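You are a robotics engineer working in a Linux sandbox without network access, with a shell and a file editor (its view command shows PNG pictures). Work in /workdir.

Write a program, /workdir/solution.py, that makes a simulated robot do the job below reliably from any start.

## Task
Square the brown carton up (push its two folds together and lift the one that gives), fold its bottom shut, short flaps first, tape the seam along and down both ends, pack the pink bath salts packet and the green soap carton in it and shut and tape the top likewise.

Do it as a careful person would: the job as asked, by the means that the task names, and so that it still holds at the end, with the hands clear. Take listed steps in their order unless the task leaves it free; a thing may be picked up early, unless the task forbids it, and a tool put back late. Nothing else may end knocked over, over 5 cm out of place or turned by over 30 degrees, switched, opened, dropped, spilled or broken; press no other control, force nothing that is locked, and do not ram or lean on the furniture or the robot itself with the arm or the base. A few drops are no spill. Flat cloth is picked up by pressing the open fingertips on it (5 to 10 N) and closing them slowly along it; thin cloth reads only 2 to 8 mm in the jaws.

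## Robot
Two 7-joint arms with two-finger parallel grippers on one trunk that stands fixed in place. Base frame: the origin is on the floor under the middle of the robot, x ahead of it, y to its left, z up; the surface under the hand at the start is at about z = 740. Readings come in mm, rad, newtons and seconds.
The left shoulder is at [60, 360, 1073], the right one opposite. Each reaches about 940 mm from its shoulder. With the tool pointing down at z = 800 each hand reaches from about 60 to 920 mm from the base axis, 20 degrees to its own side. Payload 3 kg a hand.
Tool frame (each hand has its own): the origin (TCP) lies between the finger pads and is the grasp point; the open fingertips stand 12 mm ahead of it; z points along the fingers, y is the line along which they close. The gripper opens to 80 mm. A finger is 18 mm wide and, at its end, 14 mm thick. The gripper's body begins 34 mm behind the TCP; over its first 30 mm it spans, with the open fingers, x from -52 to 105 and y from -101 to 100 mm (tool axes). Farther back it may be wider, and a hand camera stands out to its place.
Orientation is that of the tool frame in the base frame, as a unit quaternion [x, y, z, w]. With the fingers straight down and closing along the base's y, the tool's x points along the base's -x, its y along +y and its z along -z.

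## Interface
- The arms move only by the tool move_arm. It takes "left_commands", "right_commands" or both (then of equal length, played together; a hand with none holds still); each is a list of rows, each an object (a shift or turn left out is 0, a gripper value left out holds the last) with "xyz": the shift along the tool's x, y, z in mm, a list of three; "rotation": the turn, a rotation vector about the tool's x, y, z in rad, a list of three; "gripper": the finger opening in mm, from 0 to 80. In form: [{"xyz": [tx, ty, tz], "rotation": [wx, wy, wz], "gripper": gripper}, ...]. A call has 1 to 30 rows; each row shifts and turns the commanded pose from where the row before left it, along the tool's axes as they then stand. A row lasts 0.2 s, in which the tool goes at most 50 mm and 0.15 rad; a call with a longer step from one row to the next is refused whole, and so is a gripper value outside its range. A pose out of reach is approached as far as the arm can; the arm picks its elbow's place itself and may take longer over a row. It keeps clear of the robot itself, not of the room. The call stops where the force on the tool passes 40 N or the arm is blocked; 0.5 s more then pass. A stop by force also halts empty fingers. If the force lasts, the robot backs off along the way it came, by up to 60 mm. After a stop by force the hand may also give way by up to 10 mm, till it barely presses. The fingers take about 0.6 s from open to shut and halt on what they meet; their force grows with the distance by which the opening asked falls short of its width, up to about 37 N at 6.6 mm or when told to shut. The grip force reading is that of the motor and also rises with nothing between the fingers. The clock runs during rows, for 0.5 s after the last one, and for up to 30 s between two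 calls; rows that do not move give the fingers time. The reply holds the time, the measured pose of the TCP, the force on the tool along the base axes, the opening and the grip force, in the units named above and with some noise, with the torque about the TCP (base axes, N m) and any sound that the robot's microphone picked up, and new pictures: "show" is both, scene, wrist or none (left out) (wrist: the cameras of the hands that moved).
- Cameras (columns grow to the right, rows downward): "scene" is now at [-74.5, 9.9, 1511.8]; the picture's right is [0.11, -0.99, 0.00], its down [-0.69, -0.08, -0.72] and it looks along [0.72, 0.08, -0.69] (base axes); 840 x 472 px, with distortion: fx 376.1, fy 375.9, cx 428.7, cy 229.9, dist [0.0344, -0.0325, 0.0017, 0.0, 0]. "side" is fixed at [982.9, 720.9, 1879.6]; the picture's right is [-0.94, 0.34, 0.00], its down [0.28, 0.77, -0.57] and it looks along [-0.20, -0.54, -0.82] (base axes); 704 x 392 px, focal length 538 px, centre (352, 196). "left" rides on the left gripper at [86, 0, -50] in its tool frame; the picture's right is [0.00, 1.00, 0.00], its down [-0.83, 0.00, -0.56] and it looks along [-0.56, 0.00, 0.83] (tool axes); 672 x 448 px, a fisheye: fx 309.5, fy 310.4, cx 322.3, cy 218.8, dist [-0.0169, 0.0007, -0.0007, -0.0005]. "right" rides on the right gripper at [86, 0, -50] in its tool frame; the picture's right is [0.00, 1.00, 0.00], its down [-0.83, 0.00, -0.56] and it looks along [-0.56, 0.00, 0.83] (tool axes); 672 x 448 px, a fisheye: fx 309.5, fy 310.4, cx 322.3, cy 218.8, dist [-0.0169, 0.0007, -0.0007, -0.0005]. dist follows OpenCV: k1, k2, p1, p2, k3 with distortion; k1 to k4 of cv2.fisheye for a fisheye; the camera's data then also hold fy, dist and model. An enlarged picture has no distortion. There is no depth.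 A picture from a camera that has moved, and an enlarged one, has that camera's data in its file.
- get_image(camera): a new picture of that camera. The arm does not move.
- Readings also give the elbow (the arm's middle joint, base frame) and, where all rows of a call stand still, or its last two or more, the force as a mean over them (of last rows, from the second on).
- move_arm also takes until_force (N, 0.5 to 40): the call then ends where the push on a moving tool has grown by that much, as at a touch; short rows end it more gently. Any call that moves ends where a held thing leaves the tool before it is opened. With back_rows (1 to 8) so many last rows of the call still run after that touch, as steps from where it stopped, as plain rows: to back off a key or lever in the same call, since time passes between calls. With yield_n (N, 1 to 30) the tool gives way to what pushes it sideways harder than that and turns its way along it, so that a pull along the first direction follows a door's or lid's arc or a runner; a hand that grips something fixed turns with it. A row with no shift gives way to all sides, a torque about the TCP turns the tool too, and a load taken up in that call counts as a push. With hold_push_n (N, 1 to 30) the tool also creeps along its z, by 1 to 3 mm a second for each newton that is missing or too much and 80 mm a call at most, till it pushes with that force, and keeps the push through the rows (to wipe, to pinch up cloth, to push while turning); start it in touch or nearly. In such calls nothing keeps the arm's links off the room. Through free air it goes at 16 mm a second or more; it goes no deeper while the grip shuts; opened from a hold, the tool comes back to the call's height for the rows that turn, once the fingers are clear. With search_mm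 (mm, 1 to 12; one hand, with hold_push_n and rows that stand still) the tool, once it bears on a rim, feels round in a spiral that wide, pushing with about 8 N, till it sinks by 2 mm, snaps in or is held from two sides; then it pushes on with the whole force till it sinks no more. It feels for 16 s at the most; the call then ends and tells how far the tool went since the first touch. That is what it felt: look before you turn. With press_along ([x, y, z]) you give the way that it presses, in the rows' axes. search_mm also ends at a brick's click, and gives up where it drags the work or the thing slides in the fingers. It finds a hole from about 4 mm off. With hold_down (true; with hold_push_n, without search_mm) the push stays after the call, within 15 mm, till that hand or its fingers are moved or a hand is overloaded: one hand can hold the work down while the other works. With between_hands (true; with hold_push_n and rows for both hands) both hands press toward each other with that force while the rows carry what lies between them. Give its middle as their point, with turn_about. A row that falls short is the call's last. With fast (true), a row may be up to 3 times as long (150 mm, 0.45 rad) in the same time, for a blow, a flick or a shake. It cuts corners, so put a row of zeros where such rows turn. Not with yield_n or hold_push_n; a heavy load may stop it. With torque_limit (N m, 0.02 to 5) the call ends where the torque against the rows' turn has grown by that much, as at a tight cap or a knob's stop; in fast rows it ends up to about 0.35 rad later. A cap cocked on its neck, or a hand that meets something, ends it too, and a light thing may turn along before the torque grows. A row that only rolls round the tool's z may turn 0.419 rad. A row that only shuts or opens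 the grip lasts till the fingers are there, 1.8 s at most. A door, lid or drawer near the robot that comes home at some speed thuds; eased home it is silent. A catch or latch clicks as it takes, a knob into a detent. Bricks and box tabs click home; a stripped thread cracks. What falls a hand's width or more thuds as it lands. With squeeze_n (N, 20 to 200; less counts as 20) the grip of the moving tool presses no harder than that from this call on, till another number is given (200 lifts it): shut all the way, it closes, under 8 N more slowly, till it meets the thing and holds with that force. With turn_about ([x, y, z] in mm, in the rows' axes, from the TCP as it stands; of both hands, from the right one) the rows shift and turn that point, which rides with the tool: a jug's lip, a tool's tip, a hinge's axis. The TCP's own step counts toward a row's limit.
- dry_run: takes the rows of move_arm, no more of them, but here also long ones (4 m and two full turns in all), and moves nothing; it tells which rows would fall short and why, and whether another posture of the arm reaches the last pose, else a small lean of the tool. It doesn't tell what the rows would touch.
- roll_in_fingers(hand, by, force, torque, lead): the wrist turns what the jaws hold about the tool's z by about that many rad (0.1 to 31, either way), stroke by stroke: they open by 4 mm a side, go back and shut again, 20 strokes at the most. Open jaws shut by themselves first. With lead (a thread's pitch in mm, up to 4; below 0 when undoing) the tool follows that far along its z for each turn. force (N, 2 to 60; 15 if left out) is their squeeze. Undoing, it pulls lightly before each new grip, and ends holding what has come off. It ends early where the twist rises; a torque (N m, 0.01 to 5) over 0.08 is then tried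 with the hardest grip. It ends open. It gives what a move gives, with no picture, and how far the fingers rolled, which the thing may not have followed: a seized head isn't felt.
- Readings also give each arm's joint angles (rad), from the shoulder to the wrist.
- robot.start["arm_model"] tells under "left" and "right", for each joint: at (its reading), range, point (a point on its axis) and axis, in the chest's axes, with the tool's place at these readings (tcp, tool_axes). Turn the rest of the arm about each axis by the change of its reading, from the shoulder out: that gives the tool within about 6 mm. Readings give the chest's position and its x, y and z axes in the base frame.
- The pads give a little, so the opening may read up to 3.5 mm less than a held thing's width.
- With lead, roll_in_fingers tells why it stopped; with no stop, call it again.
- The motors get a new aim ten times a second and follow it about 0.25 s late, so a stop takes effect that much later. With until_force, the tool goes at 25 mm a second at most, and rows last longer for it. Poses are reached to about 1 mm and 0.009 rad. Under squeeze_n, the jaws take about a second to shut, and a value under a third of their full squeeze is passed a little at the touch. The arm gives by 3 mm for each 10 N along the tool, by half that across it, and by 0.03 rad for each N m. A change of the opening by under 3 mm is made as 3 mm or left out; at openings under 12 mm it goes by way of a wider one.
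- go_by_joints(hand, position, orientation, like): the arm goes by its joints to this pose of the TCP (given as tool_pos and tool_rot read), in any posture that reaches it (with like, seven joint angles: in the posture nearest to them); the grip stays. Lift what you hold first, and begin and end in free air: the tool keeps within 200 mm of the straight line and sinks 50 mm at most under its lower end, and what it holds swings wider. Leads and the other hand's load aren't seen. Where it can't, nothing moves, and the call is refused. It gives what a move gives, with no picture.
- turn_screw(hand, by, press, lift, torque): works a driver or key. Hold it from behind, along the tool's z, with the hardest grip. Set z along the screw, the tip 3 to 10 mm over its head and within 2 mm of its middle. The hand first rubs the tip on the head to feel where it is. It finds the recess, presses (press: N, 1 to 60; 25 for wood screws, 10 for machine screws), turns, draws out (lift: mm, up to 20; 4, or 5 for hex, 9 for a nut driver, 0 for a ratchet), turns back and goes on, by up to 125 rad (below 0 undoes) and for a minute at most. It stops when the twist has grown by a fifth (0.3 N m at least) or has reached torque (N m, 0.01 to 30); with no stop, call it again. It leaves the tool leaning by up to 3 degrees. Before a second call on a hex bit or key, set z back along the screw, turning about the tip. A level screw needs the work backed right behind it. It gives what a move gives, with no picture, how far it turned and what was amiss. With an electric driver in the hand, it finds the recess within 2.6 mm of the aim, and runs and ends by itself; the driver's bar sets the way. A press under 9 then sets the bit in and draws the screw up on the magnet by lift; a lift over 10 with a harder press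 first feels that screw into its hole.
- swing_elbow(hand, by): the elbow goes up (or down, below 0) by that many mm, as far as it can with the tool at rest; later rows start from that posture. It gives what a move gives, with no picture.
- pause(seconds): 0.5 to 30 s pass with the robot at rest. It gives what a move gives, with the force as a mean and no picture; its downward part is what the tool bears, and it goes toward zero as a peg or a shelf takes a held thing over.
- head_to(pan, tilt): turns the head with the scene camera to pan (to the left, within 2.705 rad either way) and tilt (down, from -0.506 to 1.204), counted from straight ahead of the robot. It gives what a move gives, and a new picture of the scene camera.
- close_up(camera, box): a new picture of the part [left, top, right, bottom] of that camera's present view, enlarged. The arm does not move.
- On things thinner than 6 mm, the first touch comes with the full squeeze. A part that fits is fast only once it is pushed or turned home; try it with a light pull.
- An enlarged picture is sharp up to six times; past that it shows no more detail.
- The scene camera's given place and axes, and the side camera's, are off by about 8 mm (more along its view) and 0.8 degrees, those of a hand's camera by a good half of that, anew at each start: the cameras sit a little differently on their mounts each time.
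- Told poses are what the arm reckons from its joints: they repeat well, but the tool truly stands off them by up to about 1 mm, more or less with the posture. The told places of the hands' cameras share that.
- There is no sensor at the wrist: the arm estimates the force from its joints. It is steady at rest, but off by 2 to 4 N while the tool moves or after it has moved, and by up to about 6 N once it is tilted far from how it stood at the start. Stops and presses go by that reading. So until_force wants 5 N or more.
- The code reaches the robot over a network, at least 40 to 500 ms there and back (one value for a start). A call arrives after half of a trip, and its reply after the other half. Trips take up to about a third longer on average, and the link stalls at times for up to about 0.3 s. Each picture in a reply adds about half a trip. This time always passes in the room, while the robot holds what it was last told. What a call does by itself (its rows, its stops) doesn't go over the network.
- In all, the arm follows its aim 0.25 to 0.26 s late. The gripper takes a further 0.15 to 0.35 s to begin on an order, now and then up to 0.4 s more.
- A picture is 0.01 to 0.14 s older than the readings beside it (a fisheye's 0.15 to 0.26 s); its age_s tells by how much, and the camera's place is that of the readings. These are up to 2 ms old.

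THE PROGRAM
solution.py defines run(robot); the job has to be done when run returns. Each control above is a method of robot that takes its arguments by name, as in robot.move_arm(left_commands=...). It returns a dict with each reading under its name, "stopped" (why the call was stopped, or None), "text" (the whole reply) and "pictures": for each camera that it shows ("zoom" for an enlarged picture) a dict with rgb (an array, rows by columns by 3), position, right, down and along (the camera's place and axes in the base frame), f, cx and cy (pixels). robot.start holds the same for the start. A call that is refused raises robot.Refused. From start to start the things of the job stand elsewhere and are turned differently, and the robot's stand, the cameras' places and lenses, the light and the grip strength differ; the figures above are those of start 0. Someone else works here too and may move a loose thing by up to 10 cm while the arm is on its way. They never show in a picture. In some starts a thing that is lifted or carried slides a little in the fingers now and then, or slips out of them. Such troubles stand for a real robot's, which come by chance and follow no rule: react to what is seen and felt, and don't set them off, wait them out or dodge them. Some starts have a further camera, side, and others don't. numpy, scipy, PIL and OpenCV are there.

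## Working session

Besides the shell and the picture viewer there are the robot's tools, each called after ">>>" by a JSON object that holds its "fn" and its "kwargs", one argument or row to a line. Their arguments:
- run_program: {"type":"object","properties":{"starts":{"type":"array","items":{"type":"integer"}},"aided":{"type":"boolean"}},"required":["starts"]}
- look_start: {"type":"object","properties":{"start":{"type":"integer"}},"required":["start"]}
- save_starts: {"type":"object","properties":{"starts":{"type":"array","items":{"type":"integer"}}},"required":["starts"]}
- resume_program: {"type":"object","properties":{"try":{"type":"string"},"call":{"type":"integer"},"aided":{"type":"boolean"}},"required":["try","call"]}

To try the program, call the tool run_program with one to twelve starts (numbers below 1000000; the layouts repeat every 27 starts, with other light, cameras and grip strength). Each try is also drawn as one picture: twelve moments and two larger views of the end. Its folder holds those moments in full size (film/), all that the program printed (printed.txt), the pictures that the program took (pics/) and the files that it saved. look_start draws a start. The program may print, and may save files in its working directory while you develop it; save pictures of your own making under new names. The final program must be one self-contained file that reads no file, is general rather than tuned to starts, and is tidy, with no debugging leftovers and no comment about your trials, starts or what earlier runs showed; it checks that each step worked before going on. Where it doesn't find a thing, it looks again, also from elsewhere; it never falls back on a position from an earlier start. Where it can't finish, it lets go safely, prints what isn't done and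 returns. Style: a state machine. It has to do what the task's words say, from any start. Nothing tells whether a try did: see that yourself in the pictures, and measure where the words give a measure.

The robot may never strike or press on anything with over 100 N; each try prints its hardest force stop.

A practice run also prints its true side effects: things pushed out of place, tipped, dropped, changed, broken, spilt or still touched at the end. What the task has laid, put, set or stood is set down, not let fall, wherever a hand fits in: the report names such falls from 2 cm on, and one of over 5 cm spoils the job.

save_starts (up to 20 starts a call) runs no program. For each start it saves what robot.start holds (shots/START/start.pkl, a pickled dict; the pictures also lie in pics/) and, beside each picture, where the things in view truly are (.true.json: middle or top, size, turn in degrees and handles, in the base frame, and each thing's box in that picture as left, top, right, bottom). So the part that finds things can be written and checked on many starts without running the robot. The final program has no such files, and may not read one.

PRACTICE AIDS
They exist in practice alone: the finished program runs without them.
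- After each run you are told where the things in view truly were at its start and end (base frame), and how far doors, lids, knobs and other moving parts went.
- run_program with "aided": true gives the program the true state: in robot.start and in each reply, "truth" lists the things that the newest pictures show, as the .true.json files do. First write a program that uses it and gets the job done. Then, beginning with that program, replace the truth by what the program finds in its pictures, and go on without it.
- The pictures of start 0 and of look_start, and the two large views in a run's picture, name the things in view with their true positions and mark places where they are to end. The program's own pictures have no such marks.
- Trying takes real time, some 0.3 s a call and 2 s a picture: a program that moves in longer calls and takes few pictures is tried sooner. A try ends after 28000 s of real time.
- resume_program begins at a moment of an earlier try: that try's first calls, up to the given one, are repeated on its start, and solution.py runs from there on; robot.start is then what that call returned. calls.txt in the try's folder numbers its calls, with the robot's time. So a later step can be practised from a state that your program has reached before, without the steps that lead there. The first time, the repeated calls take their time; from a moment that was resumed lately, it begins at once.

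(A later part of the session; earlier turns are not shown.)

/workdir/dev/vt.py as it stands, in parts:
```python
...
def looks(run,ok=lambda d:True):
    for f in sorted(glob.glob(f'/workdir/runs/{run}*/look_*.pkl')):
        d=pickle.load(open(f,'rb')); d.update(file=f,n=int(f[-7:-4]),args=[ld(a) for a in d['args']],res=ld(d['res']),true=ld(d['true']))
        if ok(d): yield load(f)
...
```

>>> {"fn": "run_program", "kwargs": {
  "starts": [55,60,67,68,69,70,71,72,73,74,75,76],
  "aided": true
}}

```text
start 55: the program ran to its end; ended at 717 s after 341 calls; force stops 0; side effects: none; picture: runs/077_start55/film.png
truly, at the start (base frame, mm): brown carton middle [629.0, -193.0, 742.0], turned -80.0 degrees; pink bath salts packet middle [625.0, 48.0, 761.0], turned 55.0 degrees; brown carton inside top [585.0, -200.0, 818.0], turned -80.0 degrees; green soap carton middle [518.0, 118.0, 756.0], turned 81.0 degrees; brown carton front bottom flap middle [541.0, -208.0, 742.0], turned to 0.0 degrees (shut 90.0, open 0.0); brown carton back bottom flap middle [566.0, -356.0, 751.0], turned to 0.0 degrees (shut 90.0, open 0.0); brown carton left bottom flap middle [540.0, -177.0, 748.0], turned to 0.0 degrees (shut 90.0, open 0.0); brown carton back wall middle [654.0, -340.0, 751.0], turned to 178.0 degrees (shut 90.0, open 0.0); brown carton left wall middle [623.0, -163.0, 748.0], turned to 2.0 degrees (shut 90.0, open 0.0); brown carton left top flap middle [707.0, -149.0, 748.0], turned to 0.0 degrees (shut 90.0, open 0.0); brown carton front top flap middle [716.0, -178.0, 742.0], turned to 0.0 degrees (shut 90.0, open 0.0); brown carton back top flap middle [742.0, -325.0, 751.0], turned to 0.0 degrees (shut 90.0, open 0.0); red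 tape gun middle [671.0, -532.0, 769.0], turned 36.0 degrees; carton leaflet middle [951.0, -102.0, 873.0], turned -78.0 degrees
truly, at the end (base frame, mm): brown carton middle [637.0, -145.0, 792.0], turned 160.0 degrees; pink bath salts packet middle [666.0, -59.0, 764.0], turned 69.0 degrees; brown carton inside top [664.0, -73.0, 748.0], turned 160.0 degrees; green soap carton middle [665.0, -59.0, 801.0], turned 69.0 degrees; red tape gun middle [678.0, -529.0, 769.0], turned 36.0 degrees
truly, parts that move: brown carton front bottom flap turns from 90 (shut) to 0 (open) degrees: 0 at the start, -1.4 to 90.3 on the way, 90 at the end; brown carton back bottom flap turns from 90 (shut) to 0 (open) degrees: 0 at the start, 0 to 90.4 on the way, 90 at the end; brown carton left bottom flap turns from 90 (shut) to 0 (open) degrees: 0 at the start, 0 to 156.9 on the way, 89.7 at the end; brown carton back wall turns from 90 (shut) to 0 (open) degrees: 178 at the start, 45 to 178 on the way, 92.5 at the end; brown carton left wall turns from 90 (shut) to 0 (open) degrees: 2 at the start, 2 to 135 on the way, 87.5 at the end; brown carton left top flap turns from 90 (shut) to 0 (open) degrees: 0 at the start, -25.5 to 159.7 on the way, 91.4 at the end; brown carton front top flap turns from 90 (shut) to 0 (open) degrees: 0 at the start, -53.8 to 90.4 on the way, 90.3 at the end; brown carton back top flap turns from 90 (shut) to 0 (open) degrees: 0 at the start, -53.3 to 90.4 on the way, 90.4 at the end
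tape: 213 mm along the seam, 62 and 62 mm down the ends
tape: 213 mm along the seam, 90 and 90 mm down the ends
The carton is packed, and taped at the bottom and the top.

start 60: the program ran to its end; ended at 713 s after 337 calls; force stops 0; side effects: none; picture: runs/077_start60/film.png
truly, at the start (base frame, mm): brown carton middle [605.0, -125.0, 742.0], turned -90.0 degrees; pink bath salts packet middle [731.0, 152.0, 761.0], turned 136.0 degrees; brown carton inside top [560.0, -125.0, 818.0], turned -90.0 degrees; green soap carton middle [546.0, 199.0, 756.0], turned -108.0 degrees; brown carton back bottom flap middle [516.0, -275.0, 751.0], turned to 0.0 degrees (shut 90.0, open 0.0); brown carton back wall middle [605.0, -275.0, 751.0], turned to 178.0 degrees (shut 90.0, open 0.0); brown carton back top flap middle [694.0, -275.0, 751.0], turned to 0.0 degrees (shut 90.0, open 0.0); brown carton front bottom flap middle [516.0, -125.0, 742.0], turned to 0.0 degrees (shut 90.0, open 0.0); brown carton left bottom flap middle [520.0, -95.0, 748.0], turned to 0.0 degrees (shut 90.0, open 0.0); brown carton left wall middle [605.0, -95.0, 748.0], turned to 2.0 degrees (shut 90.0, open 0.0); brown carton front top flap middle [694.0, -125.0, 742.0], turned to 0.0 degrees (shut 90.0, open 0.0); brown carton left top flap middle [690.0, -95.0, 748.0], turned to 0.0 degrees (shut 90.0, open 0.0); red tape gun middle [644.0, -536.0, 769.0], turned 10.0 degrees
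truly, at the end (base frame, mm): brown carton middle [661.0, -153.0, 792.0], turned 160.0 degrees; pink bath salts packet middle [690.0, -69.0, 764.0], turned -110.0 degrees; brown carton inside top [687.0, -81.0, 748.0], turned 160.0 degrees; green soap carton middle [688.0, -69.0, 801.0], turned -111.0 degrees; red tape gun middle [649.0, -533.0, 769.0], turned 10.0 degrees
truly, parts that move: brown carton back bottom flap turns from 90 (shut) to 0 (open) degrees: 0 at the start, 0 to 90.4 on the way, 90 at the end; brown carton back wall turns from 90 (shut) to 0 (open) degrees: 178 at the start, 45 to 178 on the way, 92.6 at the end; brown carton back top flap turns from 90 (shut) to 0 (open) degrees: 0 at the start, -55.1 to 90.4 on the way, 90.4 at the end; brown carton front bottom flap turns from 90 (shut) to 0 (open) degrees: 0 at the start, -2.1 to 90.3 on the way, 90 at the end; brown carton left bottom flap turns from 90 (shut) to 0 (open) degrees: 0 at the start, 0 to 160.7 on the way, 89.7 at the end; brown carton left wall turns from 90 (shut) to 0 (open) degrees: 2 at the start, 2 to 135 on the way, 87.4 at the end; brown carton front top flap turns from 90 (shut) to 0 (open) degrees: 0 at the start, -54.1 to 90.4 on the way, 90.3 at the end; brown carton left top flap turns from 90 (shut) to 0 (open) degrees: 0 at the start, -24.9 to 157.2 on the way, 90.4 at the end
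tape: 213 mm along the seam, 62 and 62 mm down the ends
tape: 213 mm along the seam, 90 and 90 mm down the ends
The carton is packed, and taped at the bottom and the top.

start 67: the program ran to its end; ended at 1299 s after 746 calls; force stops 0; side effects: none; picture: runs/077_start67/film.png
truly, at the start (base frame, mm): brown carton middle [706.0, -154.0, 742.0], turned -117.0 degrees; pink bath salts packet middle [747.0, 141.0, 761.0], turned -121.0 degrees; brown carton inside top [666.0, -134.0, 818.0], turned -117.0 degrees; green soap carton middle [862.0, 55.0, 756.0], turned 90.0 degrees; brown carton right wall middle [625.0, -315.0, 744.0], turned to 2.0 degrees (shut 90.0, open 0.0); brown carton right bottom flap middle [549.0, -277.0, 744.0], turned to -0.0 degrees (shut 90.0, open 0.0); brown carton back wall middle [638.0, -288.0, 751.0], turned to 178.0 degrees (shut 90.0, open 0.0); brown carton back bottom flap middle [559.0, -248.0, 751.0], turned to 0.0 degrees (shut 90.0, open 0.0); brown carton right top flap middle [701.0, -353.0, 744.0], turned to -0.0 degrees (shut 90.0, open 0.0); brown carton back top flap middle [718.0, -328.0, 751.0], turned to 0.0 degrees (shut 90.0, open 0.0); brown carton front bottom flap middle [626.0, -115.0, 742.0], turned to 0.0 degrees (shut 90.0, open 0.0); brown carton left wall middle [719.0, -128.0, 748.0], turned to 2.0 degrees (shut 90.0, open 0.0); brown carton left bottom flap middle [643.0, -89.0, 748.0], turned to 0.0 degrees (shut 90.0, open 0.0); brown carton front top flap middle [785.0, -194.0, 742.0], turned to 0.0 degrees (shut 90.0, open 0.0); brown carton left top flap middle [795.0, -166.0, 748.0], turned to 0.0 degrees (shut 90.0, open 0.0)
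truly, at the end (base frame, mm): brown carton middle [542.0, -227.0, 794.0], turned 90.0 degrees; pink bath salts packet middle [632.0, -224.0, 765.0], turned -180.0 degrees; brown carton inside top [618.0, -227.0, 748.0], turned 90.0 degrees; green soap carton middle [939.0, 91.0, 756.0], turned 96.0 degrees; brown carton left top flap middle [620.0, -336.0, 877.0], turned to -8.7 degrees (shut 90.0, open 0.0); brown carton front top flap middle [528.0, -227.0, 880.0], turned to -21.8 degrees (shut 90.0, open 0.0); brown carton left wall middle [619.0, -330.0, 793.0], turned to 87.4 degrees (shut 90.0, open 0.0)
truly, parts that move: brown carton right wall turns from 90 (shut) to 0 (open) degrees: 2 at the start, 2 to 135 on the way, 87.4 at the end; brown carton right bottom flap turns from 90 (shut) to 0 (open) degrees: -0 at the start, -0 to 157.5 on the way, 89.7 at the end; brown carton back wall turns from 90 (shut) to 0 (open) degrees: 178 at the start, 45 to 178 on the way, 92.6 at the end; brown carton back bottom flap turns from 90 (shut) to 0 (open) degrees: 0 at the start, 0 to 90.3 on the way, 89.5 at the end; brown carton right top flap turns from 90 (shut) to 0 (open) degrees: -0 at the start, -26.1 to -0 on the way, -9.3 at the end; brown carton back top flap turns from 90 (shut) to 0 (open) degrees: 0 at the start, -53.3 to 2.5 on the way, -24 at the end; brown carton front bottom flap turns from 90 (shut) to 0 (open) degrees: 0 at the start, -1.4 to 90.3 on the way, 89.5 at the end; brown carton left wall turns from 90 (shut) to 0 (open) degrees: 2 at the start, 2 to 135 on the way, 87.4 at the end
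clear_space: the fingers did not close on the green packet
tape_far_end: the held thing has slipped out of the fingers
tape: 213 mm along the seam, 62 and 62 mm down the ends
pack: the held thing has slipped out of the fingers
pack: the held thing has slipped out of the fingers
pack: there is no way to take the green packet
pack: there is no way to take the green packet
pack: there is no way to take the green packet
pack: there is no way to take the green packet
pack: there is no way to take the green packet
pack: there is no way to take the green packet
pack: there is no way to take the green packet
pack: there is no way to take the green packet
pack: there is no way to take the green packet
pack: there is no way to take the green packet
pack: there is no way to take the green packet
pack: there is no way to take the green packet
pack: there is no way to take the green packet
pack: there is no way to take the green packet
pack: there is no way to take the green packet
pack: there is no way to take the green packet
pack: there is no way to take the green packet
Not done: packing the green packet, shutting and taping the top, putting the tape gun back.

start 68: the program ran to its end; ended at 829 s after 374 calls; force stops 0; side effects: none; picture: runs/077_start68/film.png
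truly, at the start (base frame, mm): brown carton middle [744.0, -117.0, 742.0], turned -86.0 degrees; pink bath salts packet middle [754.0, 86.0, 761.0], turned -32.0 degrees; brown carton inside top [699.0, -120.0, 818.0], turned -86.0 degrees; green soap carton middle [587.0, 136.0, 756.0], turned 9.0 degrees; brown carton back bottom flap middle [665.0, -272.0, 751.0], turned to 0.0 degrees (shut 90.0, open 0.0); brown carton front bottom flap middle [655.0, -123.0, 742.0], turned to 0.0 degrees (shut 90.0, open 0.0); brown carton left bottom flap middle [657.0, -92.0, 748.0], turned to 0.0 degrees (shut 90.0, open 0.0); brown carton right bottom flap middle [671.0, -302.0, 744.0], turned to -0.0 degrees (shut 90.0, open 0.0); brown carton back wall middle [753.0, -266.0, 751.0], turned to 178.0 degrees (shut 90.0, open 0.0); brown carton left wall middle [742.0, -87.0, 748.0], turned to 2.0 degrees (shut 90.0, open 0.0)
truly, at the end (base frame, mm): brown carton middle [659.0, -174.0, 792.0], turned 159.0 degrees; pink bath salts packet middle [687.0, -89.0, 764.0], turned 69.0 degrees; brown carton inside top [686.0, -102.0, 748.0], turned 159.0 degrees; green soap carton middle [687.0, -89.0, 801.0], turned 70.0 degrees
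truly, parts that move: brown carton back bottom flap turns from 90 (shut) to 0 (open) degrees: 0 at the start, 0 to 90.4 on the way, 90 at the end; brown carton front bottom flap turns from 90 (shut) to 0 (open) degrees: 0 at the start, -2 to 90.4 on the way, 90 at the end; brown carton left bottom flap turns from 90 (shut) to 0 (open) degrees: 0 at the start, 0 to 160.5 on the way, 89.7 at the end; brown carton right bottom flap turns from 90 (shut) to 0 (open) degrees: -0 at the start, -0 to 160.5 on the way, 89.7 at the end; brown carton back wall turns from 90 (shut) to 0 (open) degrees: 178 at the start, 45 to 178 on the way, 92.6 at the end; brown carton left wall turns from 90 (shut) to 0 (open) degrees: 2 at the start, 2 to 135 on the way, 87.4 at the end; brown carton back top flap turns from 90 (shut) to 0 (open) degrees: 0 at the start, -54.1 to 90.4 on the way, 90.4 at the end; brown carton left top flap turns from 90 (shut) to 0 (open) degrees: 0 at the start, -25.3 to 161.1 on the way, 92.4 at the end
tape_far_end: the roller does not meet the lid
tape: 213 mm along the seam, 62 and 62 mm down the ends
tape: 213 mm along the seam, 90 and 90 mm down the ends
The carton is packed, and taped at the bottom and the top.

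start 69: the program ran to its end; ended at 681 s after 333 calls; force stops 0; side effects: none; picture: runs/077_start69/film.png
truly, at the start (base frame, mm): brown carton middle [682.0, -39.0, 742.0], turned -98.0 degrees; pink bath salts packet middle [600.0, 187.0, 761.0], turned -8.0 degrees; brown carton inside top [638.0, -33.0, 818.0], turned -98.0 degrees; green soap carton middle [515.0, 67.0, 756.0], turned -102.0 degrees; brown carton back bottom flap middle [574.0, -175.0, 751.0], turned to 0.0 degrees (shut 90.0, open 0.0); brown carton right bottom flap middle [574.0, -206.0, 744.0], turned to -0.0 degrees (shut 90.0, open 0.0); brown carton back wall middle [662.0, -188.0, 751.0], turned to 178.0 degrees (shut 90.0, open 0.0); brown carton back top flap middle [750.0, -200.0, 751.0], turned to 0.0 degrees (shut 90.0, open 0.0); brown carton front bottom flap middle [594.0, -27.0, 742.0], turned to 0.0 degrees (shut 90.0, open 0.0); brown carton left bottom flap middle [602.0, 2.0, 748.0], turned to 0.0 degrees (shut 90.0, open 0.0); brown carton left wall middle [687.0, -9.0, 748.0], turned to 2.0 degrees (shut 90.0, open 0.0); brown carton front top flap middle [770.0, -51.0, 742.0], turned to 0.0 degrees (shut 90.0, open 0.0); brown carton left top flap middle [771.0, -21.0, 748.0], turned to 0.0 degrees (shut 90.0, open 0.0); red tape gun middle [716.0, -501.0, 769.0], turned -3.0 degrees; carton leaflet middle [966.0, -78.0, 873.0], turned -92.0 degrees
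truly, at the end (base frame, mm): brown carton middle [660.0, -144.0, 792.0], turned 160.0 degrees; pink bath salts packet middle [687.0, -59.0, 764.0], turned 70.0 degrees; brown carton inside top [686.0, -72.0, 748.0], turned 160.0 degrees; green soap carton middle [687.0, -57.0, 801.0], turned -110.0 degrees
truly, parts that move: brown carton back bottom flap turns from 90 (shut) to 0 (open) degrees: 0 at the start, 0 to 90.4 on the way, 90 at the end; brown carton right bottom flap turns from 90 (shut) to 0 (open) degrees: -0 at the start, -0 to 158.1 on the way, 89.7 at the end; brown carton back wall turns from 90 (shut) to 0 (open) degrees: 178 at the start, 45 to 178 on the way, 92.5 at the end; brown carton back top flap turns from 90 (shut) to 0 (open) degrees: 0 at the start, -54.2 to 90.4 on the way, 90.4 at the end; brown carton front bottom flap turns from 90 (shut) to 0 (open) degrees: 0 at the start, 0 to 90.3 on the way, 90 at the end; brown carton left bottom flap turns from 90 (shut) to 0 (open) degrees: 0 at the start, 0 to 159.6 on the way, 89.7 at the end; brown carton left wall turns from 90 (shut) to 0 (open) degrees: 2 at the start, 2 to 135 on the way, 87.5 at the end; brown carton front top flap turns from 90 (shut) to 0 (open) degrees: 0 at the start, -53.7 to 90.4 on the way, 90.3 at the end
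tape: 213 mm along the seam, 62 and 62 mm down the ends
tape: 213 mm along the seam, 90 and 90 mm down the ends
The carton is packed, and taped at the bottom and the top.

start 70: the program ran to its end; ended at 783 s after 363 calls; force stops 0; side effects: none; picture: runs/077_start70/film.png
truly, at the start (base frame, mm): brown carton middle [642.0, -52.0, 742.0], turned -75.0 degrees; pink bath salts packet middle [797.0, 136.0, 761.0], turned 127.0 degrees; brown carton inside top [599.0, -64.0, 818.0], turned -75.0 degrees; green soap carton middle [593.0, 172.0, 756.0], turned 41.0 degrees; brown carton back bottom flap middle [596.0, -220.0, 751.0], turned to 0.0 degrees (shut 90.0, open 0.0); brown carton right bottom flap middle [607.0, -248.0, 744.0], turned to -0.0 degrees (shut 90.0, open 0.0); brown carton back wall middle [681.0, -197.0, 751.0], turned to 178.0 degrees (shut 90.0, open 0.0); brown carton right wall middle [689.0, -226.0, 744.0], turned to 2.0 degrees (shut 90.0, open 0.0); brown carton front bottom flap middle [557.0, -75.0, 742.0], turned to 0.0 degrees (shut 90.0, open 0.0); brown carton left bottom flap middle [553.0, -45.0, 748.0], turned to 0.0 degrees (shut 90.0, open 0.0); brown carton back top flap middle [767.0, -174.0, 751.0], turned to 0.0 degrees (shut 90.0, open 0.0); brown carton right top flap middle [771.0, -204.0, 744.0], turned to -0.0 degrees (shut 90.0, open 0.0); brown carton left wall middle [635.0, -23.0, 748.0], turned to 2.0 degrees (shut 90.0, open 0.0); brown carton front top flap middle [728.0, -29.0, 742.0], turned to 0.0 degrees (shut 90.0, open 0.0); brown carton left top flap middle [717.0, -1.0, 748.0], turned to 0.0 degrees (shut 90.0, open 0.0)
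truly, at the end (base frame, mm): brown carton middle [659.0, -150.0, 792.0], turned 160.0 degrees; pink bath salts packet middle [687.0, -65.0, 764.0], turned -110.0 degrees; brown carton inside top [685.0, -78.0, 748.0], turned 160.0 degrees; green soap carton middle [688.0, -64.0, 801.0], turned 69.0 degrees
truly, parts that move: brown carton back bottom flap turns from 90 (shut) to 0 (open) degrees: 0 at the start, 0 to 90.4 on the way, 90 at the end; brown carton right bottom flap turns from 90 (shut) to 0 (open) degrees: -0 at the start, -0 to 160.5 on the way, 89.7 at the end; brown carton back wall turns from 90 (shut) to 0 (open) degrees: 178 at the start, 45 to 178 on the way, 92.6 at the end; brown carton right wall turns from 90 (shut) to 0 (open) degrees: 2 at the start, 2 to 135 on the way, 87.4 at the end; brown carton front bottom flap turns from 90 (shut) to 0 (open) degrees: 0 at the start, -1.5 to 90.3 on the way, 90 at the end; brown carton left bottom flap turns from 90 (shut) to 0 (open) degrees: 0 at the start, 0 to 156.7 on the way, 89.7 at the end; brown carton back top flap turns from 90 (shut) to 0 (open) degrees: 0 at the start, -53.4 to 90.4 on the way, 90.3 at the end; brown carton right top flap turns from 90 (shut) to 0 (open) degrees: -0 at the start, -25 to 157.4 on the way, 90.4 at the end
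clear_space: the held thing has slipped out of the fingers
clear_space: the fingers did not close on the pink packet
tape: 213 mm along the seam, 62 and 62 mm down the ends
tape: 213 mm along the seam, 90 and 90 mm down the ends
The carton is packed, and taped at the bottom and the top.

start 71: the program ran to its end; ended at 689 s after 355 calls; force stops 0; side effects: none; picture: runs/077_start71/film.png
truly, at the start (base frame, mm): brown carton middle [681.0, -138.0, 742.0], turned -128.0 degrees; pink bath salts packet middle [705.0, 87.0, 761.0], turned 105.0 degrees; brown carton inside top [646.0, -110.0, 818.0], turned -128.0 degrees; green soap carton middle [552.0, 119.0, 756.0], turned -49.0 degrees; brown carton back wall middle [588.0, -256.0, 751.0], turned to 178.0 degrees (shut 90.0, open 0.0); brown carton back top flap middle [658.0, -310.0, 751.0], turned to 0.0 degrees (shut 90.0, open 0.0); brown carton back bottom flap middle [519.0, -201.0, 751.0], turned to 0.0 degrees (shut 90.0, open 0.0); brown carton right bottom flap middle [503.0, -227.0, 744.0], turned to -0.0 degrees (shut 90.0, open 0.0); brown carton front top flap middle [751.0, -193.0, 742.0], turned to 0.0 degrees (shut 90.0, open 0.0); brown carton left wall middle [700.0, -114.0, 748.0], turned to 2.0 degrees (shut 90.0, open 0.0); brown carton left top flap middle [766.0, -166.0, 748.0], turned to 0.0 degrees (shut 90.0, open 0.0); brown carton front bottom flap middle [611.0, -83.0, 742.0], turned to 0.0 degrees (shut 90.0, open 0.0); brown carton left bottom flap middle [633.0, -62.0, 748.0], turned to 0.0 degrees (shut 90.0, open 0.0); carton leaflet middle [971.0, -176.0, 873.0], turned -83.0 degrees; red tape gun middle [796.0, -557.0, 769.0], turned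 -4.0 degrees
truly, at the end (base frame, mm): brown carton middle [658.0, -185.0, 792.0], turned 160.0 degrees; pink bath salts packet middle [684.0, -100.0, 764.0], turned -110.0 degrees; brown carton inside top [685.0, -113.0, 748.0], turned 160.0 degrees; green soap carton middle [687.0, -99.0, 801.0], turned 70.0 degrees
truly, parts that move: brown carton back wall turns from 90 (shut) to 0 (open) degrees: 178 at the start, 45 to 178 on the way, 92.6 at the end; brown carton back top flap turns from 90 (shut) to 0 (open) degrees: 0 at the start, -54.6 to 90.4 on the way, 90.4 at the end; brown carton back bottom flap turns from 90 (shut) to 0 (open) degrees: 0 at the start, 0 to 90.4 on the way, 90 at the end; brown carton right bottom flap turns from 90 (shut) to 0 (open) degrees: -0 at the start, -0 to 160 on the way, 89.7 at the end; brown carton front top flap turns from 90 (shut) to 0 (open) degrees: 0 at the start, -55.6 to 90.4 on the way, 90.3 at the end; brown carton left wall turns from 90 (shut) to 0 (open) degrees: 2 at the start, 2 to 135 on the way, 87.4 at the end; brown carton left top flap turns from 90 (shut) to 0 (open) degrees: 0 at the start, -25.8 to 159.8 on the way, 91.2 at the end; brown carton front bottom flap turns from 90 (shut) to 0 (open) degrees: 0 at the start, -2.7 to 90.4 on the way, 90 at the end
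tape: 213 mm along the seam, 62 and 62 mm down the ends
pack: the held thing has slipped out of the fingers
tape: 213 mm along the seam, 90 and 90 mm down the ends
The carton is packed, and taped at the bottom and the top.

start 72: the program ran to its end; ended at 1754 s after 849 calls; force stops 0; side effects: none; picture: runs/077_start72/film.png
truly, at the start (base frame, mm): brown carton middle [589.0, -203.0, 742.0], turned -115.0 degrees; pink bath salts packet middle [650.0, 37.0, 761.0], turned -58.0 degrees; brown carton inside top [548.0, -184.0, 818.0], turned -115.0 degrees; green soap carton middle [549.0, 26.0, 756.0], turned -84.0 degrees; brown carton back wall middle [526.0, -339.0, 751.0], turned to 178.0 degrees (shut 90.0, open 0.0); brown carton right wall middle [513.0, -366.0, 744.0], turned to 2.0 degrees (shut 90.0, open 0.0); brown carton back bottom flap middle [445.0, -301.0, 751.0], turned to 0.0 degrees (shut 90.0, open 0.0); brown carton back top flap middle [606.0, -376.0, 751.0], turned to 0.0 degrees (shut 90.0, open 0.0); brown carton right bottom flap middle [436.0, -330.0, 744.0], turned to -0.0 degrees (shut 90.0, open 0.0); brown carton right top flap middle [590.0, -402.0, 744.0], turned to -0.0 degrees (shut 90.0, open 0.0); brown carton front bottom flap middle [508.0, -165.0, 742.0], turned to 0.0 degrees (shut 90.0, open 0.0); brown carton left wall middle [601.0, -175.0, 748.0], turned to 2.0 degrees (shut 90.0, open 0.0); brown carton front top flap middle [669.0, -240.0, 742.0], turned to 0.0 degrees (shut 90.0, open 0.0); brown carton left bottom flap middle [524.0, -140.0, 748.0], turned to 0.0 degrees (shut 90.0, open 0.0); red tape gun middle [624.0, -537.0, 769.0], turned 14.0 degrees; brown carton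 left top flap middle [678.0, -211.0, 748.0], turned to 0.0 degrees (shut 90.0, open 0.0)
truly, at the end (base frame, mm): brown carton middle [784.0, -37.0, 866.0], turned 35.0 degrees; pink bath salts packet middle [640.0, 238.0, 761.0], turned 0.0 degrees; brown carton inside top [740.0, 26.0, 911.0], turned 35.0 degrees; green soap carton middle [496.0, 237.0, 756.0], turned 0.0 degrees; red tape gun middle [626.0, -537.0, 769.0], turned 15.0 degrees
truly, parts that move: brown carton back wall turns from 90 (shut) to 0 (open) degrees: 178 at the start, 45 to 178 on the way, 92.5 at the end; brown carton right wall turns from 90 (shut) to 0 (open) degrees: 2 at the start, 2 to 135 on the way, 87.5 at the end; brown carton back bottom flap turns from 90 (shut) to 0 (open) degrees: 0 at the start, 0 to 90.5 on the way, 53.3 at the end; brown carton back top flap turns from 90 (shut) to 0 (open) degrees: 0 at the start, -3 to 3.2 on the way, 1.3 at the end; brown carton right bottom flap turns from 90 (shut) to 0 (open) degrees: -0 at the start, -0 to 159.5 on the way, 91.5 at the end; brown carton right top flap turns from 90 (shut) to 0 (open) degrees: -0 at the start, -0 to -0 on the way, -0 at the end; brown carton front bottom flap turns from 90 (shut) to 0 (open) degrees: 0 at the start, -5.5 to 90.3 on the way, -4.9 at the end; brown carton left wall turns from 90 (shut) to 0 (open) degrees: 2 at the start, 2 to 135 on the way, 87.5 at the end
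tape_far_end: the roller does not meet the lid
tape_far_end: the roller does not meet the lid
tape_far_end: the roller does not meet the lid
tape_far_end: the roller does not meet the lid
tape_far_end: the roller does not meet the lid
tape_far_end: the roller does not meet the lid
tape_far_end: the roller does not meet the lid
tape_far_end: the roller does not meet the lid
tape_far_end: the roller does not meet the lid
tape_far_end: the roller does not meet the lid
tape_far_end: the roller does not meet the lid
tape_far_end: the roller does not meet the lid
tape_far_end: the roller does not meet the lid
tape_far_end: the roller does not meet the lid
tape_far_end: the roller does not meet the lid
tape_far_end: the roller does not meet the lid
tape_far_end: the left hand cannot reach its aim
tape_far_end: the right hand cannot reach its aim
tape_far_end: the right hand cannot reach its aim
Not done: shutting and taping the bottom, packing the pink packet, packing the green packet, shutting and taping the top.

start 73: the program ran to its end; ended at 659 s after 336 calls; force stops 0; side effects: none; picture: runs/077_start73/film.png
truly, at the start (base frame, mm): brown carton middle [657.0, -44.0, 742.0], turned -80.0 degrees; pink bath salts packet middle [800.0, 167.0, 761.0], turned 73.0 degrees; brown carton inside top [613.0, -52.0, 818.0], turned -80.0 degrees; green soap carton middle [666.0, 152.0, 756.0], turned -123.0 degrees; brown carton back bottom flap middle [595.0, -207.0, 751.0], turned to 0.0 degrees (shut 90.0, open 0.0); brown carton right bottom flap middle [604.0, -236.0, 744.0], turned to -0.0 degrees (shut 90.0, open 0.0); brown carton front bottom flap middle [569.0, -59.0, 742.0], turned to 0.0 degrees (shut 90.0, open 0.0);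 brown carton left bottom flap middle [568.0, -29.0, 748.0], turned to 0.0 degrees (shut 90.0, open 0.0); brown carton back wall middle [682.0, -192.0, 751.0], turned to 178.0 degrees (shut 90.0, open 0.0); brown carton right wall middle [687.0, -222.0, 744.0], turned to 2.0 degrees (shut 90.0, open 0.0); brown carton left wall middle [652.0, -14.0, 748.0], turned to 2.0 degrees (shut 90.0, open 0.0); brown carton back top flap middle [770.0, -177.0, 751.0], turned to 0.0 degrees (shut 90.0, open 0.0); brown carton right top flap middle [771.0, -207.0, 744.0], turned to -0.0 degrees (shut 90.0, open 0.0); brown carton front top flap middle [744.0, -29.0, 742.0], turned to 0.0 degrees (shut 90.0, open 0.0); brown carton left top flap middle [736.0, 0.0, 748.0], turned to 0.0 degrees (shut 90.0, open 0.0)
truly, at the end (base frame, mm): brown carton middle [658.0, -145.0, 792.0], turned 160.0 degrees; pink bath salts packet middle [686.0, -62.0, 764.0], turned 69.0 degrees; brown carton inside top [684.0, -73.0, 748.0], turned 160.0 degrees; green soap carton middle [686.0, -59.0, 801.0], turned -111.0 degrees
truly, parts that move: brown carton back bottom flap turns from 90 (shut) to 0 (open) degrees: 0 at the start, 0 to 90.4 on the way, 90 at the end; brown carton right bottom flap turns from 90 (shut) to 0 (open) degrees: -0 at the start, -0 to 160.3 on the way, 89.7 at the end; brown carton front bottom flap turns from 90 (shut) to 0 (open) degrees: 0 at the start, 0 to 90.3 on the way, 90 at the end; brown carton left bottom flap turns from 90 (shut) to 0 (open) degrees: 0 at the start, 0 to 157.5 on the way, 89.7 at the end; brown carton back wall turns from 90 (shut) to 0 (open) degrees: 178 at the start, 45 to 178 on the way, 92.6 at the end; brown carton right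 wall turns from 90 (shut) to 0 (open) degrees: 2 at the start, 2 to 135 on the way, 87.4 at the end; brown carton left wall turns from 90 (shut) to 0 (open) degrees: 2 at the start, 2 to 135 on the way, 87.4 at the end; brown carton back top flap turns from 90 (shut) to 0 (open) degrees: 0 at the start, -54.2 to 90.4 on the way, 90.4 at the end
tape: 213 mm along the seam, 62 and 62 mm down the ends
tape: 213 mm along the seam, 90 and 90 mm down the ends
The carton is packed, and taped at the bottom and the top.

start 74: the program ran to its end; ended at 714 s after 346 calls; force stops 0; side effects: none; picture: runs/077_start74/film.png
truly, at the start (base frame, mm): brown carton middle [633.0, -106.0, 742.0], turned -63.0 degrees; pink bath salts packet middle [677.0, 111.0, 761.0], turned -134.0 degrees; brown carton inside top [593.0, -126.0, 818.0], turned -63.0 degrees; green soap carton middle [556.0, 143.0, 756.0], turned 163.0 degrees; brown carton back bottom flap middle [622.0, -280.0, 751.0], turned to 0.0 degrees (shut 90.0, open 0.0); red tape gun middle [645.0, -495.0, 769.0], turned 14.0 degrees; brown carton back wall middle [701.0, -240.0, 751.0], turned to 178.0 degrees (shut 90.0, open 0.0); brown carton front bottom flap middle [554.0, -146.0, 742.0], turned to 0.0 degrees (shut 90.0, open 0.0); brown carton left bottom flap middle [544.0, -118.0, 748.0], turned to 0.0 degrees (shut 90.0, open 0.0); brown carton left top flap middle [695.0, -41.0, 748.0], turned to 0.0 degrees (shut 90.0, open 0.0); brown carton left wall middle [619.0, -79.0, 748.0], turned to 2.0 degrees (shut 90.0, open 0.0); brown carton front top flap middle [712.0, -66.0, 742.0], turned to 0.0 degrees (shut 90.0, open 0.0); brown carton back top flap middle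 [780.0, -199.0, 751.0], turned to 0.0 degrees (shut 90.0, open 0.0)
truly, at the end (base frame, mm): brown carton middle [657.0, -144.0, 792.0], turned 161.0 degrees; pink bath salts packet middle [684.0, -58.0, 764.0], turned -110.0 degrees; brown carton inside top [682.0, -72.0, 748.0], turned 161.0 degrees; green soap carton middle [685.0, -58.0, 801.0], turned -109.0 degrees; red tape gun middle [647.0, -497.0, 769.0], turned 14.0 degrees
truly, parts that move: brown carton back bottom flap turns from 90 (shut) to 0 (open) degrees: 0 at the start, 0 to 90.4 on the way, 90 at the end; brown carton back wall turns from 90 (shut) to 0 (open) degrees: 178 at the start, 45 to 178 on the way, 92.5 at the end; brown carton front bottom flap turns from 90 (shut) to 0 (open) degrees: 0 at the start, -1.5 to 90.3 on the way, 90 at the end; brown carton left bottom flap turns from 90 (shut) to 0 (open) degrees: 0 at the start, 0 to 156.1 on the way, 89.7 at the end; brown carton left top flap turns from 90 (shut) to 0 (open) degrees: 0 at the start, -26.1 to 161 on the way, 92.1 at the end; brown carton left wall turns from 90 (shut) to 0 (open) degrees: 2 at the start, 2 to 135 on the way, 87.5 at the end; brown carton front top flap turns from 90 (shut) to 0 (open) degrees: 0 at the start, -54.9 to 90.4 on the way, 90.3 at the end; brown carton back top flap turns from 90 (shut) to 0 (open) degrees: 0 at the start, -54.5 to 90.4 on the way, 90.4 at the end
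clear_space: the fingers did not close on the green packet
tape: 213 mm along the seam, 62 and 62 mm down the ends
tape: 213 mm along the seam, 90 and 90 mm down the ends
The carton is packed, and taped at the bottom and the top.

start 75: the program ran to its end; ended at 725 s after 377 calls; force stops 0; side effects: none; picture: runs/077_start75/film.png
truly, at the start (base frame, mm): brown carton middle [697.0, -31.0, 742.0], turned -86.0 degrees; pink bath salts packet middle [852.0, 167.0, 761.0], turned -4.0 degrees; brown carton inside top [653.0, -34.0, 818.0], turned -86.0 degrees; green soap carton middle [716.0, 250.0, 756.0], turned -151.0 degrees; brown carton back bottom flap middle [618.0, -186.0, 751.0], turned to 0.0 degrees (shut 90.0, open 0.0); brown carton right bottom flap middle [624.0, -216.0, 744.0], turned to -0.0 degrees (shut 90.0, open 0.0); brown carton back wall middle [707.0, -181.0, 751.0], turned to 178.0 degrees (shut 90.0, open 0.0); brown carton front bottom flap middle [609.0, -37.0, 742.0], turned to 0.0 degrees (shut 90.0, open 0.0); brown carton left bottom flap middle [611.0, -6.0, 748.0], turned to 0.0 degrees (shut 90.0, open 0.0); brown carton back top flap middle [795.0, -175.0, 751.0], turned to 0.0 degrees (shut 90.0, open 0.0); brown carton left wall middle [696.0, -1.0, 748.0], turned to 2.0 degrees (shut 90.0, open 0.0); red tape gun middle [789.0, -429.0, 769.0], turned 20.0 degrees; brown carton front top flap middle [786.0, -25.0, 742.0], turned to 0.0 degrees (shut 90.0, open 0.0); brown carton left top flap middle [780.0, 4.0, 748.0], turned to 0.0 degrees (shut 90.0, open 0.0)
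truly, at the end (base frame, mm): brown carton middle [658.0, -144.0, 792.0], turned 160.0 degrees; pink bath salts packet middle [685.0, -59.0, 764.0], turned 69.0 degrees; brown carton inside top [685.0, -71.0, 748.0], turned 160.0 degrees; green soap carton middle [686.0, -58.0, 801.0], turned -111.0 degrees
truly, parts that move: brown carton back bottom flap turns from 90 (shut) to 0 (open) degrees: 0 at the start, 0 to 90.4 on the way, 90 at the end; brown carton right bottom flap turns from 90 (shut) to 0 (open) degrees: -0 at the start, -0 to 161.5 on the way, 89.7 at the end; brown carton back wall turns from 90 (shut) to 0 (open) degrees: 178 at the start, 45 to 178 on the way, 92.6 at the end; brown carton front bottom flap turns from 90 (shut) to 0 (open) degrees: 0 at the start, -1.3 to 90.3 on the way, 90 at the end; brown carton left bottom flap turns from 90 (shut) to 0 (open) degrees: 0 at the start, 0 to 157.1 on the way, 89.7 at the end; brown carton back top flap turns from 90 (shut) to 0 (open) degrees: 0 at the start, -55.7 to 90.4 on the way, 90.4 at the end; brown carton left wall turns from 90 (shut) to 0 (open) degrees: 2 at the start, 2 to 135 on the way, 87.4 at the end; brown carton front top flap turns from 90 (shut) to 0 (open) degrees: 0 at the start, -55.5 to 90.4 on the way, 90.3 at the end
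tape_far_end: the gun has slid in the fingers
tape: 213 mm along the seam, 62 and 62 mm down the ends
tape_far_end: the held thing has slipped out of the fingers
tape: 213 mm along the seam, 90 and 90 mm down the ends
The carton is packed, and taped at the bottom and the top.

start 76: the program ran to its end; ended at 674 s after 335 calls; force stops 0; side effects: none; picture: runs/077_start76/film.png
truly, at the start (base frame, mm): brown carton middle [634.0, -224.0, 742.0], turned -87.0 degrees; pink bath salts packet middle [833.0, 138.0, 761.0], turned 56.0 degrees; brown carton inside top [589.0, -226.0, 818.0], turned -87.0 degrees; green soap carton middle [715.0, 94.0, 756.0], turned 107.0 degrees; brown carton back bottom flap middle [552.0, -378.0, 751.0], turned to 0.0 degrees (shut 90.0, open 0.0); brown carton back wall middle [641.0, -374.0, 751.0], turned to 178.0 degrees (shut 90.0, open 0.0); brown carton front bottom flap middle [545.0, -229.0, 742.0], turned to 0.0 degrees (shut 90.0, open 0.0); brown carton left bottom flap middle [547.0, -198.0, 748.0], turned to 0.0 degrees (shut 90.0, open 0.0); brown carton left wall middle [632.0, -194.0, 748.0], turned to 2.0 degrees (shut 90.0, open 0.0); brown carton back top flap middle [730.0, -370.0, 751.0], turned to 0.0 degrees (shut 90.0, open 0.0); brown carton front top flap middle [722.0, -220.0, 742.0], turned to 0.0 degrees (shut 90.0, open 0.0); brown carton left top flap middle [717.0, -190.0, 748.0], turned to 0.0 degrees (shut 90.0, open 0.0)
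truly, at the end (base frame, mm): brown carton middle [659.0, -200.0, 792.0], turned 160.0 degrees; pink bath salts packet middle [687.0, -115.0, 764.0], turned 70.0 degrees; brown carton inside top [685.0, -127.0, 748.0], turned 160.0 degrees; green soap carton middle [687.0, -114.0, 801.0], turned -110.0 degrees
truly, parts that move: brown carton back bottom flap turns from 90 (shut) to 0 (open) degrees: 0 at the start, 0 to 90.4 on the way, 90 at the end; brown carton back wall turns from 90 (shut) to 0 (open) degrees: 178 at the start, 45 to 178 on the way, 92.5 at the end; brown carton front bottom flap turns from 90 (shut) to 0 (open) degrees: 0 at the start, -1.2 to 90.3 on the way, 90 at the end; brown carton left bottom flap turns from 90 (shut) to 0 (open) degrees: 0 at the start, 0 to 157.7 on the way, 89.7 at the end; brown carton left wall turns from 90 (shut) to 0 (open) degrees: 2 at the start, 2 to 135 on the way, 87.5 at the end; brown carton back top flap turns from 90 (shut) to 0 (open) degrees: 0 at the start, -54 to 90.4 on the way, 90.4 at the end; brown carton front top flap turns from 90 (shut) to 0 (open) degrees: 0 at the start, -54.9 to 90.4 on the way, 90.3 at the end; brown carton left top flap turns from 90 (shut) to 0 (open) degrees: 0 at the start, -25.2 to 158.6 on the way, 90.5 at the end
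tape: 213 mm along the seam, 62 and 62 mm down the ends
tape: 213 mm along the seam, 90 and 90 mm down the ends
The carton is packed, and taped at the bottom and the top.
```

```bash
cd /workdir/dev; sed -n '/^take_gun/,$p' ../runs/077_start72/log.txt | head -32 | cut -c1-150; grep -B7 -A4 "roller does not" ../runs/077_start68/log.txt | cut -c1-150; grep Room ../runs/077_start72/log.txt;  python3 - <<'E'
from vt import *
for r in('077_start72','077_start68'):
    print([d['readings']['right_grip_force'] for d in looks(r,lambda d:d['kind']=='in_hand')][:2])
E
```

```text
take_gun #123 t237
   #125 find gun 625,-537 y14.4 q0.90  | d 1.0,0.4,0.4
tape_far_end #130 t250
   #132 in_hand gun [ 2.5  0.  -0.4] -0.0 q0.78
   #134 find carton 686,-74 y-18.9 down c87 L44,46 S85,84 q0.99  | d 0.9,-0.6,0.1 c88 L42,44 S91,91
tape_seam #141 t280
   #146 glimpse carton 680,-94 y-17.3 down c87 L90,90 S90,90 q0.78  | d 0.4,-0.2,0.7 c87 L88,90 S91,91
tape_near_end #151 t303
cut_tape #153 t309
return_gun #158 t321
   #160 R595,-561,771 F1,1,-2 o22 stopped in row 10 (right hand): the force on the tool changed by as much as was asked; the comm
check_tape #163 t339
   #170 find carton 739,-113 y-56.1 down c97 L56,34 S48,28 q0.95 views5 | d 29.9,-9.5,82.9 c90 L-99,-99 S-99,-99
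   #173 find gun 628,-535 y14.2 q0.93  | d 0.7,0.7,0.2
take_gun #173 t347
   #175 find gun 628,-535 y14.3 q0.95  | d 0.7,0.7,0.3
tape_far_end #180 t361
   #183 in_hand gun [ 3.4  0.  -0.1] 0.2 q0.93
   #185 find carton 741,-112 y-55.2 down c96 L60,46 S47,28 q0.67  | d 31.4,-9.7,83.8 c89 L51,-5 S91,92
TROUBLE the roller does not meet the lid #195 ['tape_far_end:1403']
recover #195 t397
return_gun #199 t407
   #207 find carton 736,-105 y-56.5 down c96 L65,49 S50,30 q0.70  | d 36.2,-9.3,83.5 c90 L-99,-99 S-99,-99
check_tape #207 t425
   #209 find carton 736,-105 y-56.5 down c96 L64,49 S50,30 q0.69  | d 36.2,-9.1,83.5 c90 L-99,-99 S-99,-99
   #211 find gun 625,-537 y14.4 q0.90  | d 0.3,0.5,0.4
take_gun #211 t425
   #213 find gun 625,-536 y14.4 q0.91  | d 0.3,0.5,0.4
tape_far_end #218 t442
   #221 in_hand gun [ 3.1  0.  -0.4] -0.1 q0.94
   #223 find carton 736,-105 y-56.4 down c96 L64,49 S50,30 q0.69  | d 34.9,-10.1,83.6 c89 L53,-5 S92,90
TROUBLE the roller does not meet the lid #233 ['tape_far_end:1403']
   #114 find carton 682,-100 y-19.9 down c87 L-2,1 S85,85 q0.91  | d 5.2,-1.4,0.1 c90 L-99,-99 S-99,-99
   #123 find carton 684,-97 y-19.2 down c87 L45,45 S85,85 q0.94  | d 3.6,-1.7,0.8 c90 L-99,-99 S-99,-99
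take_gun #123 t246
   #125 find gun 763,-559 y17.9 q0.90  
tape_far_end #130 t260
   #133 in_hand gun [-0.  -0.  -0.1] -0.9 q0.49
   #135 find carton 684,-96 y-19.2 down c87 L45,45 S85,84 q0.94  | d 0.6,-0.5,0.8 c88 L44,44 S92,92
TROUBLE the roller does not meet the lid #145 ['tape_far_end:1403']
recover #145 t295
return_gun #149 t305
   #157 find carton 660,-88 y-16.9 down c87 L54,53 S85,85 q0.95  | d 3.5,-1.0,1.1 c90 L-99,-99 S-99,-99
check_tape #157 t323
   #23 survey Room(near=np.float64(420.0), far=np.float64(915.0), left=np.float64(434.0))
[30.9, 31.0]
[28.1, 27.4]
```

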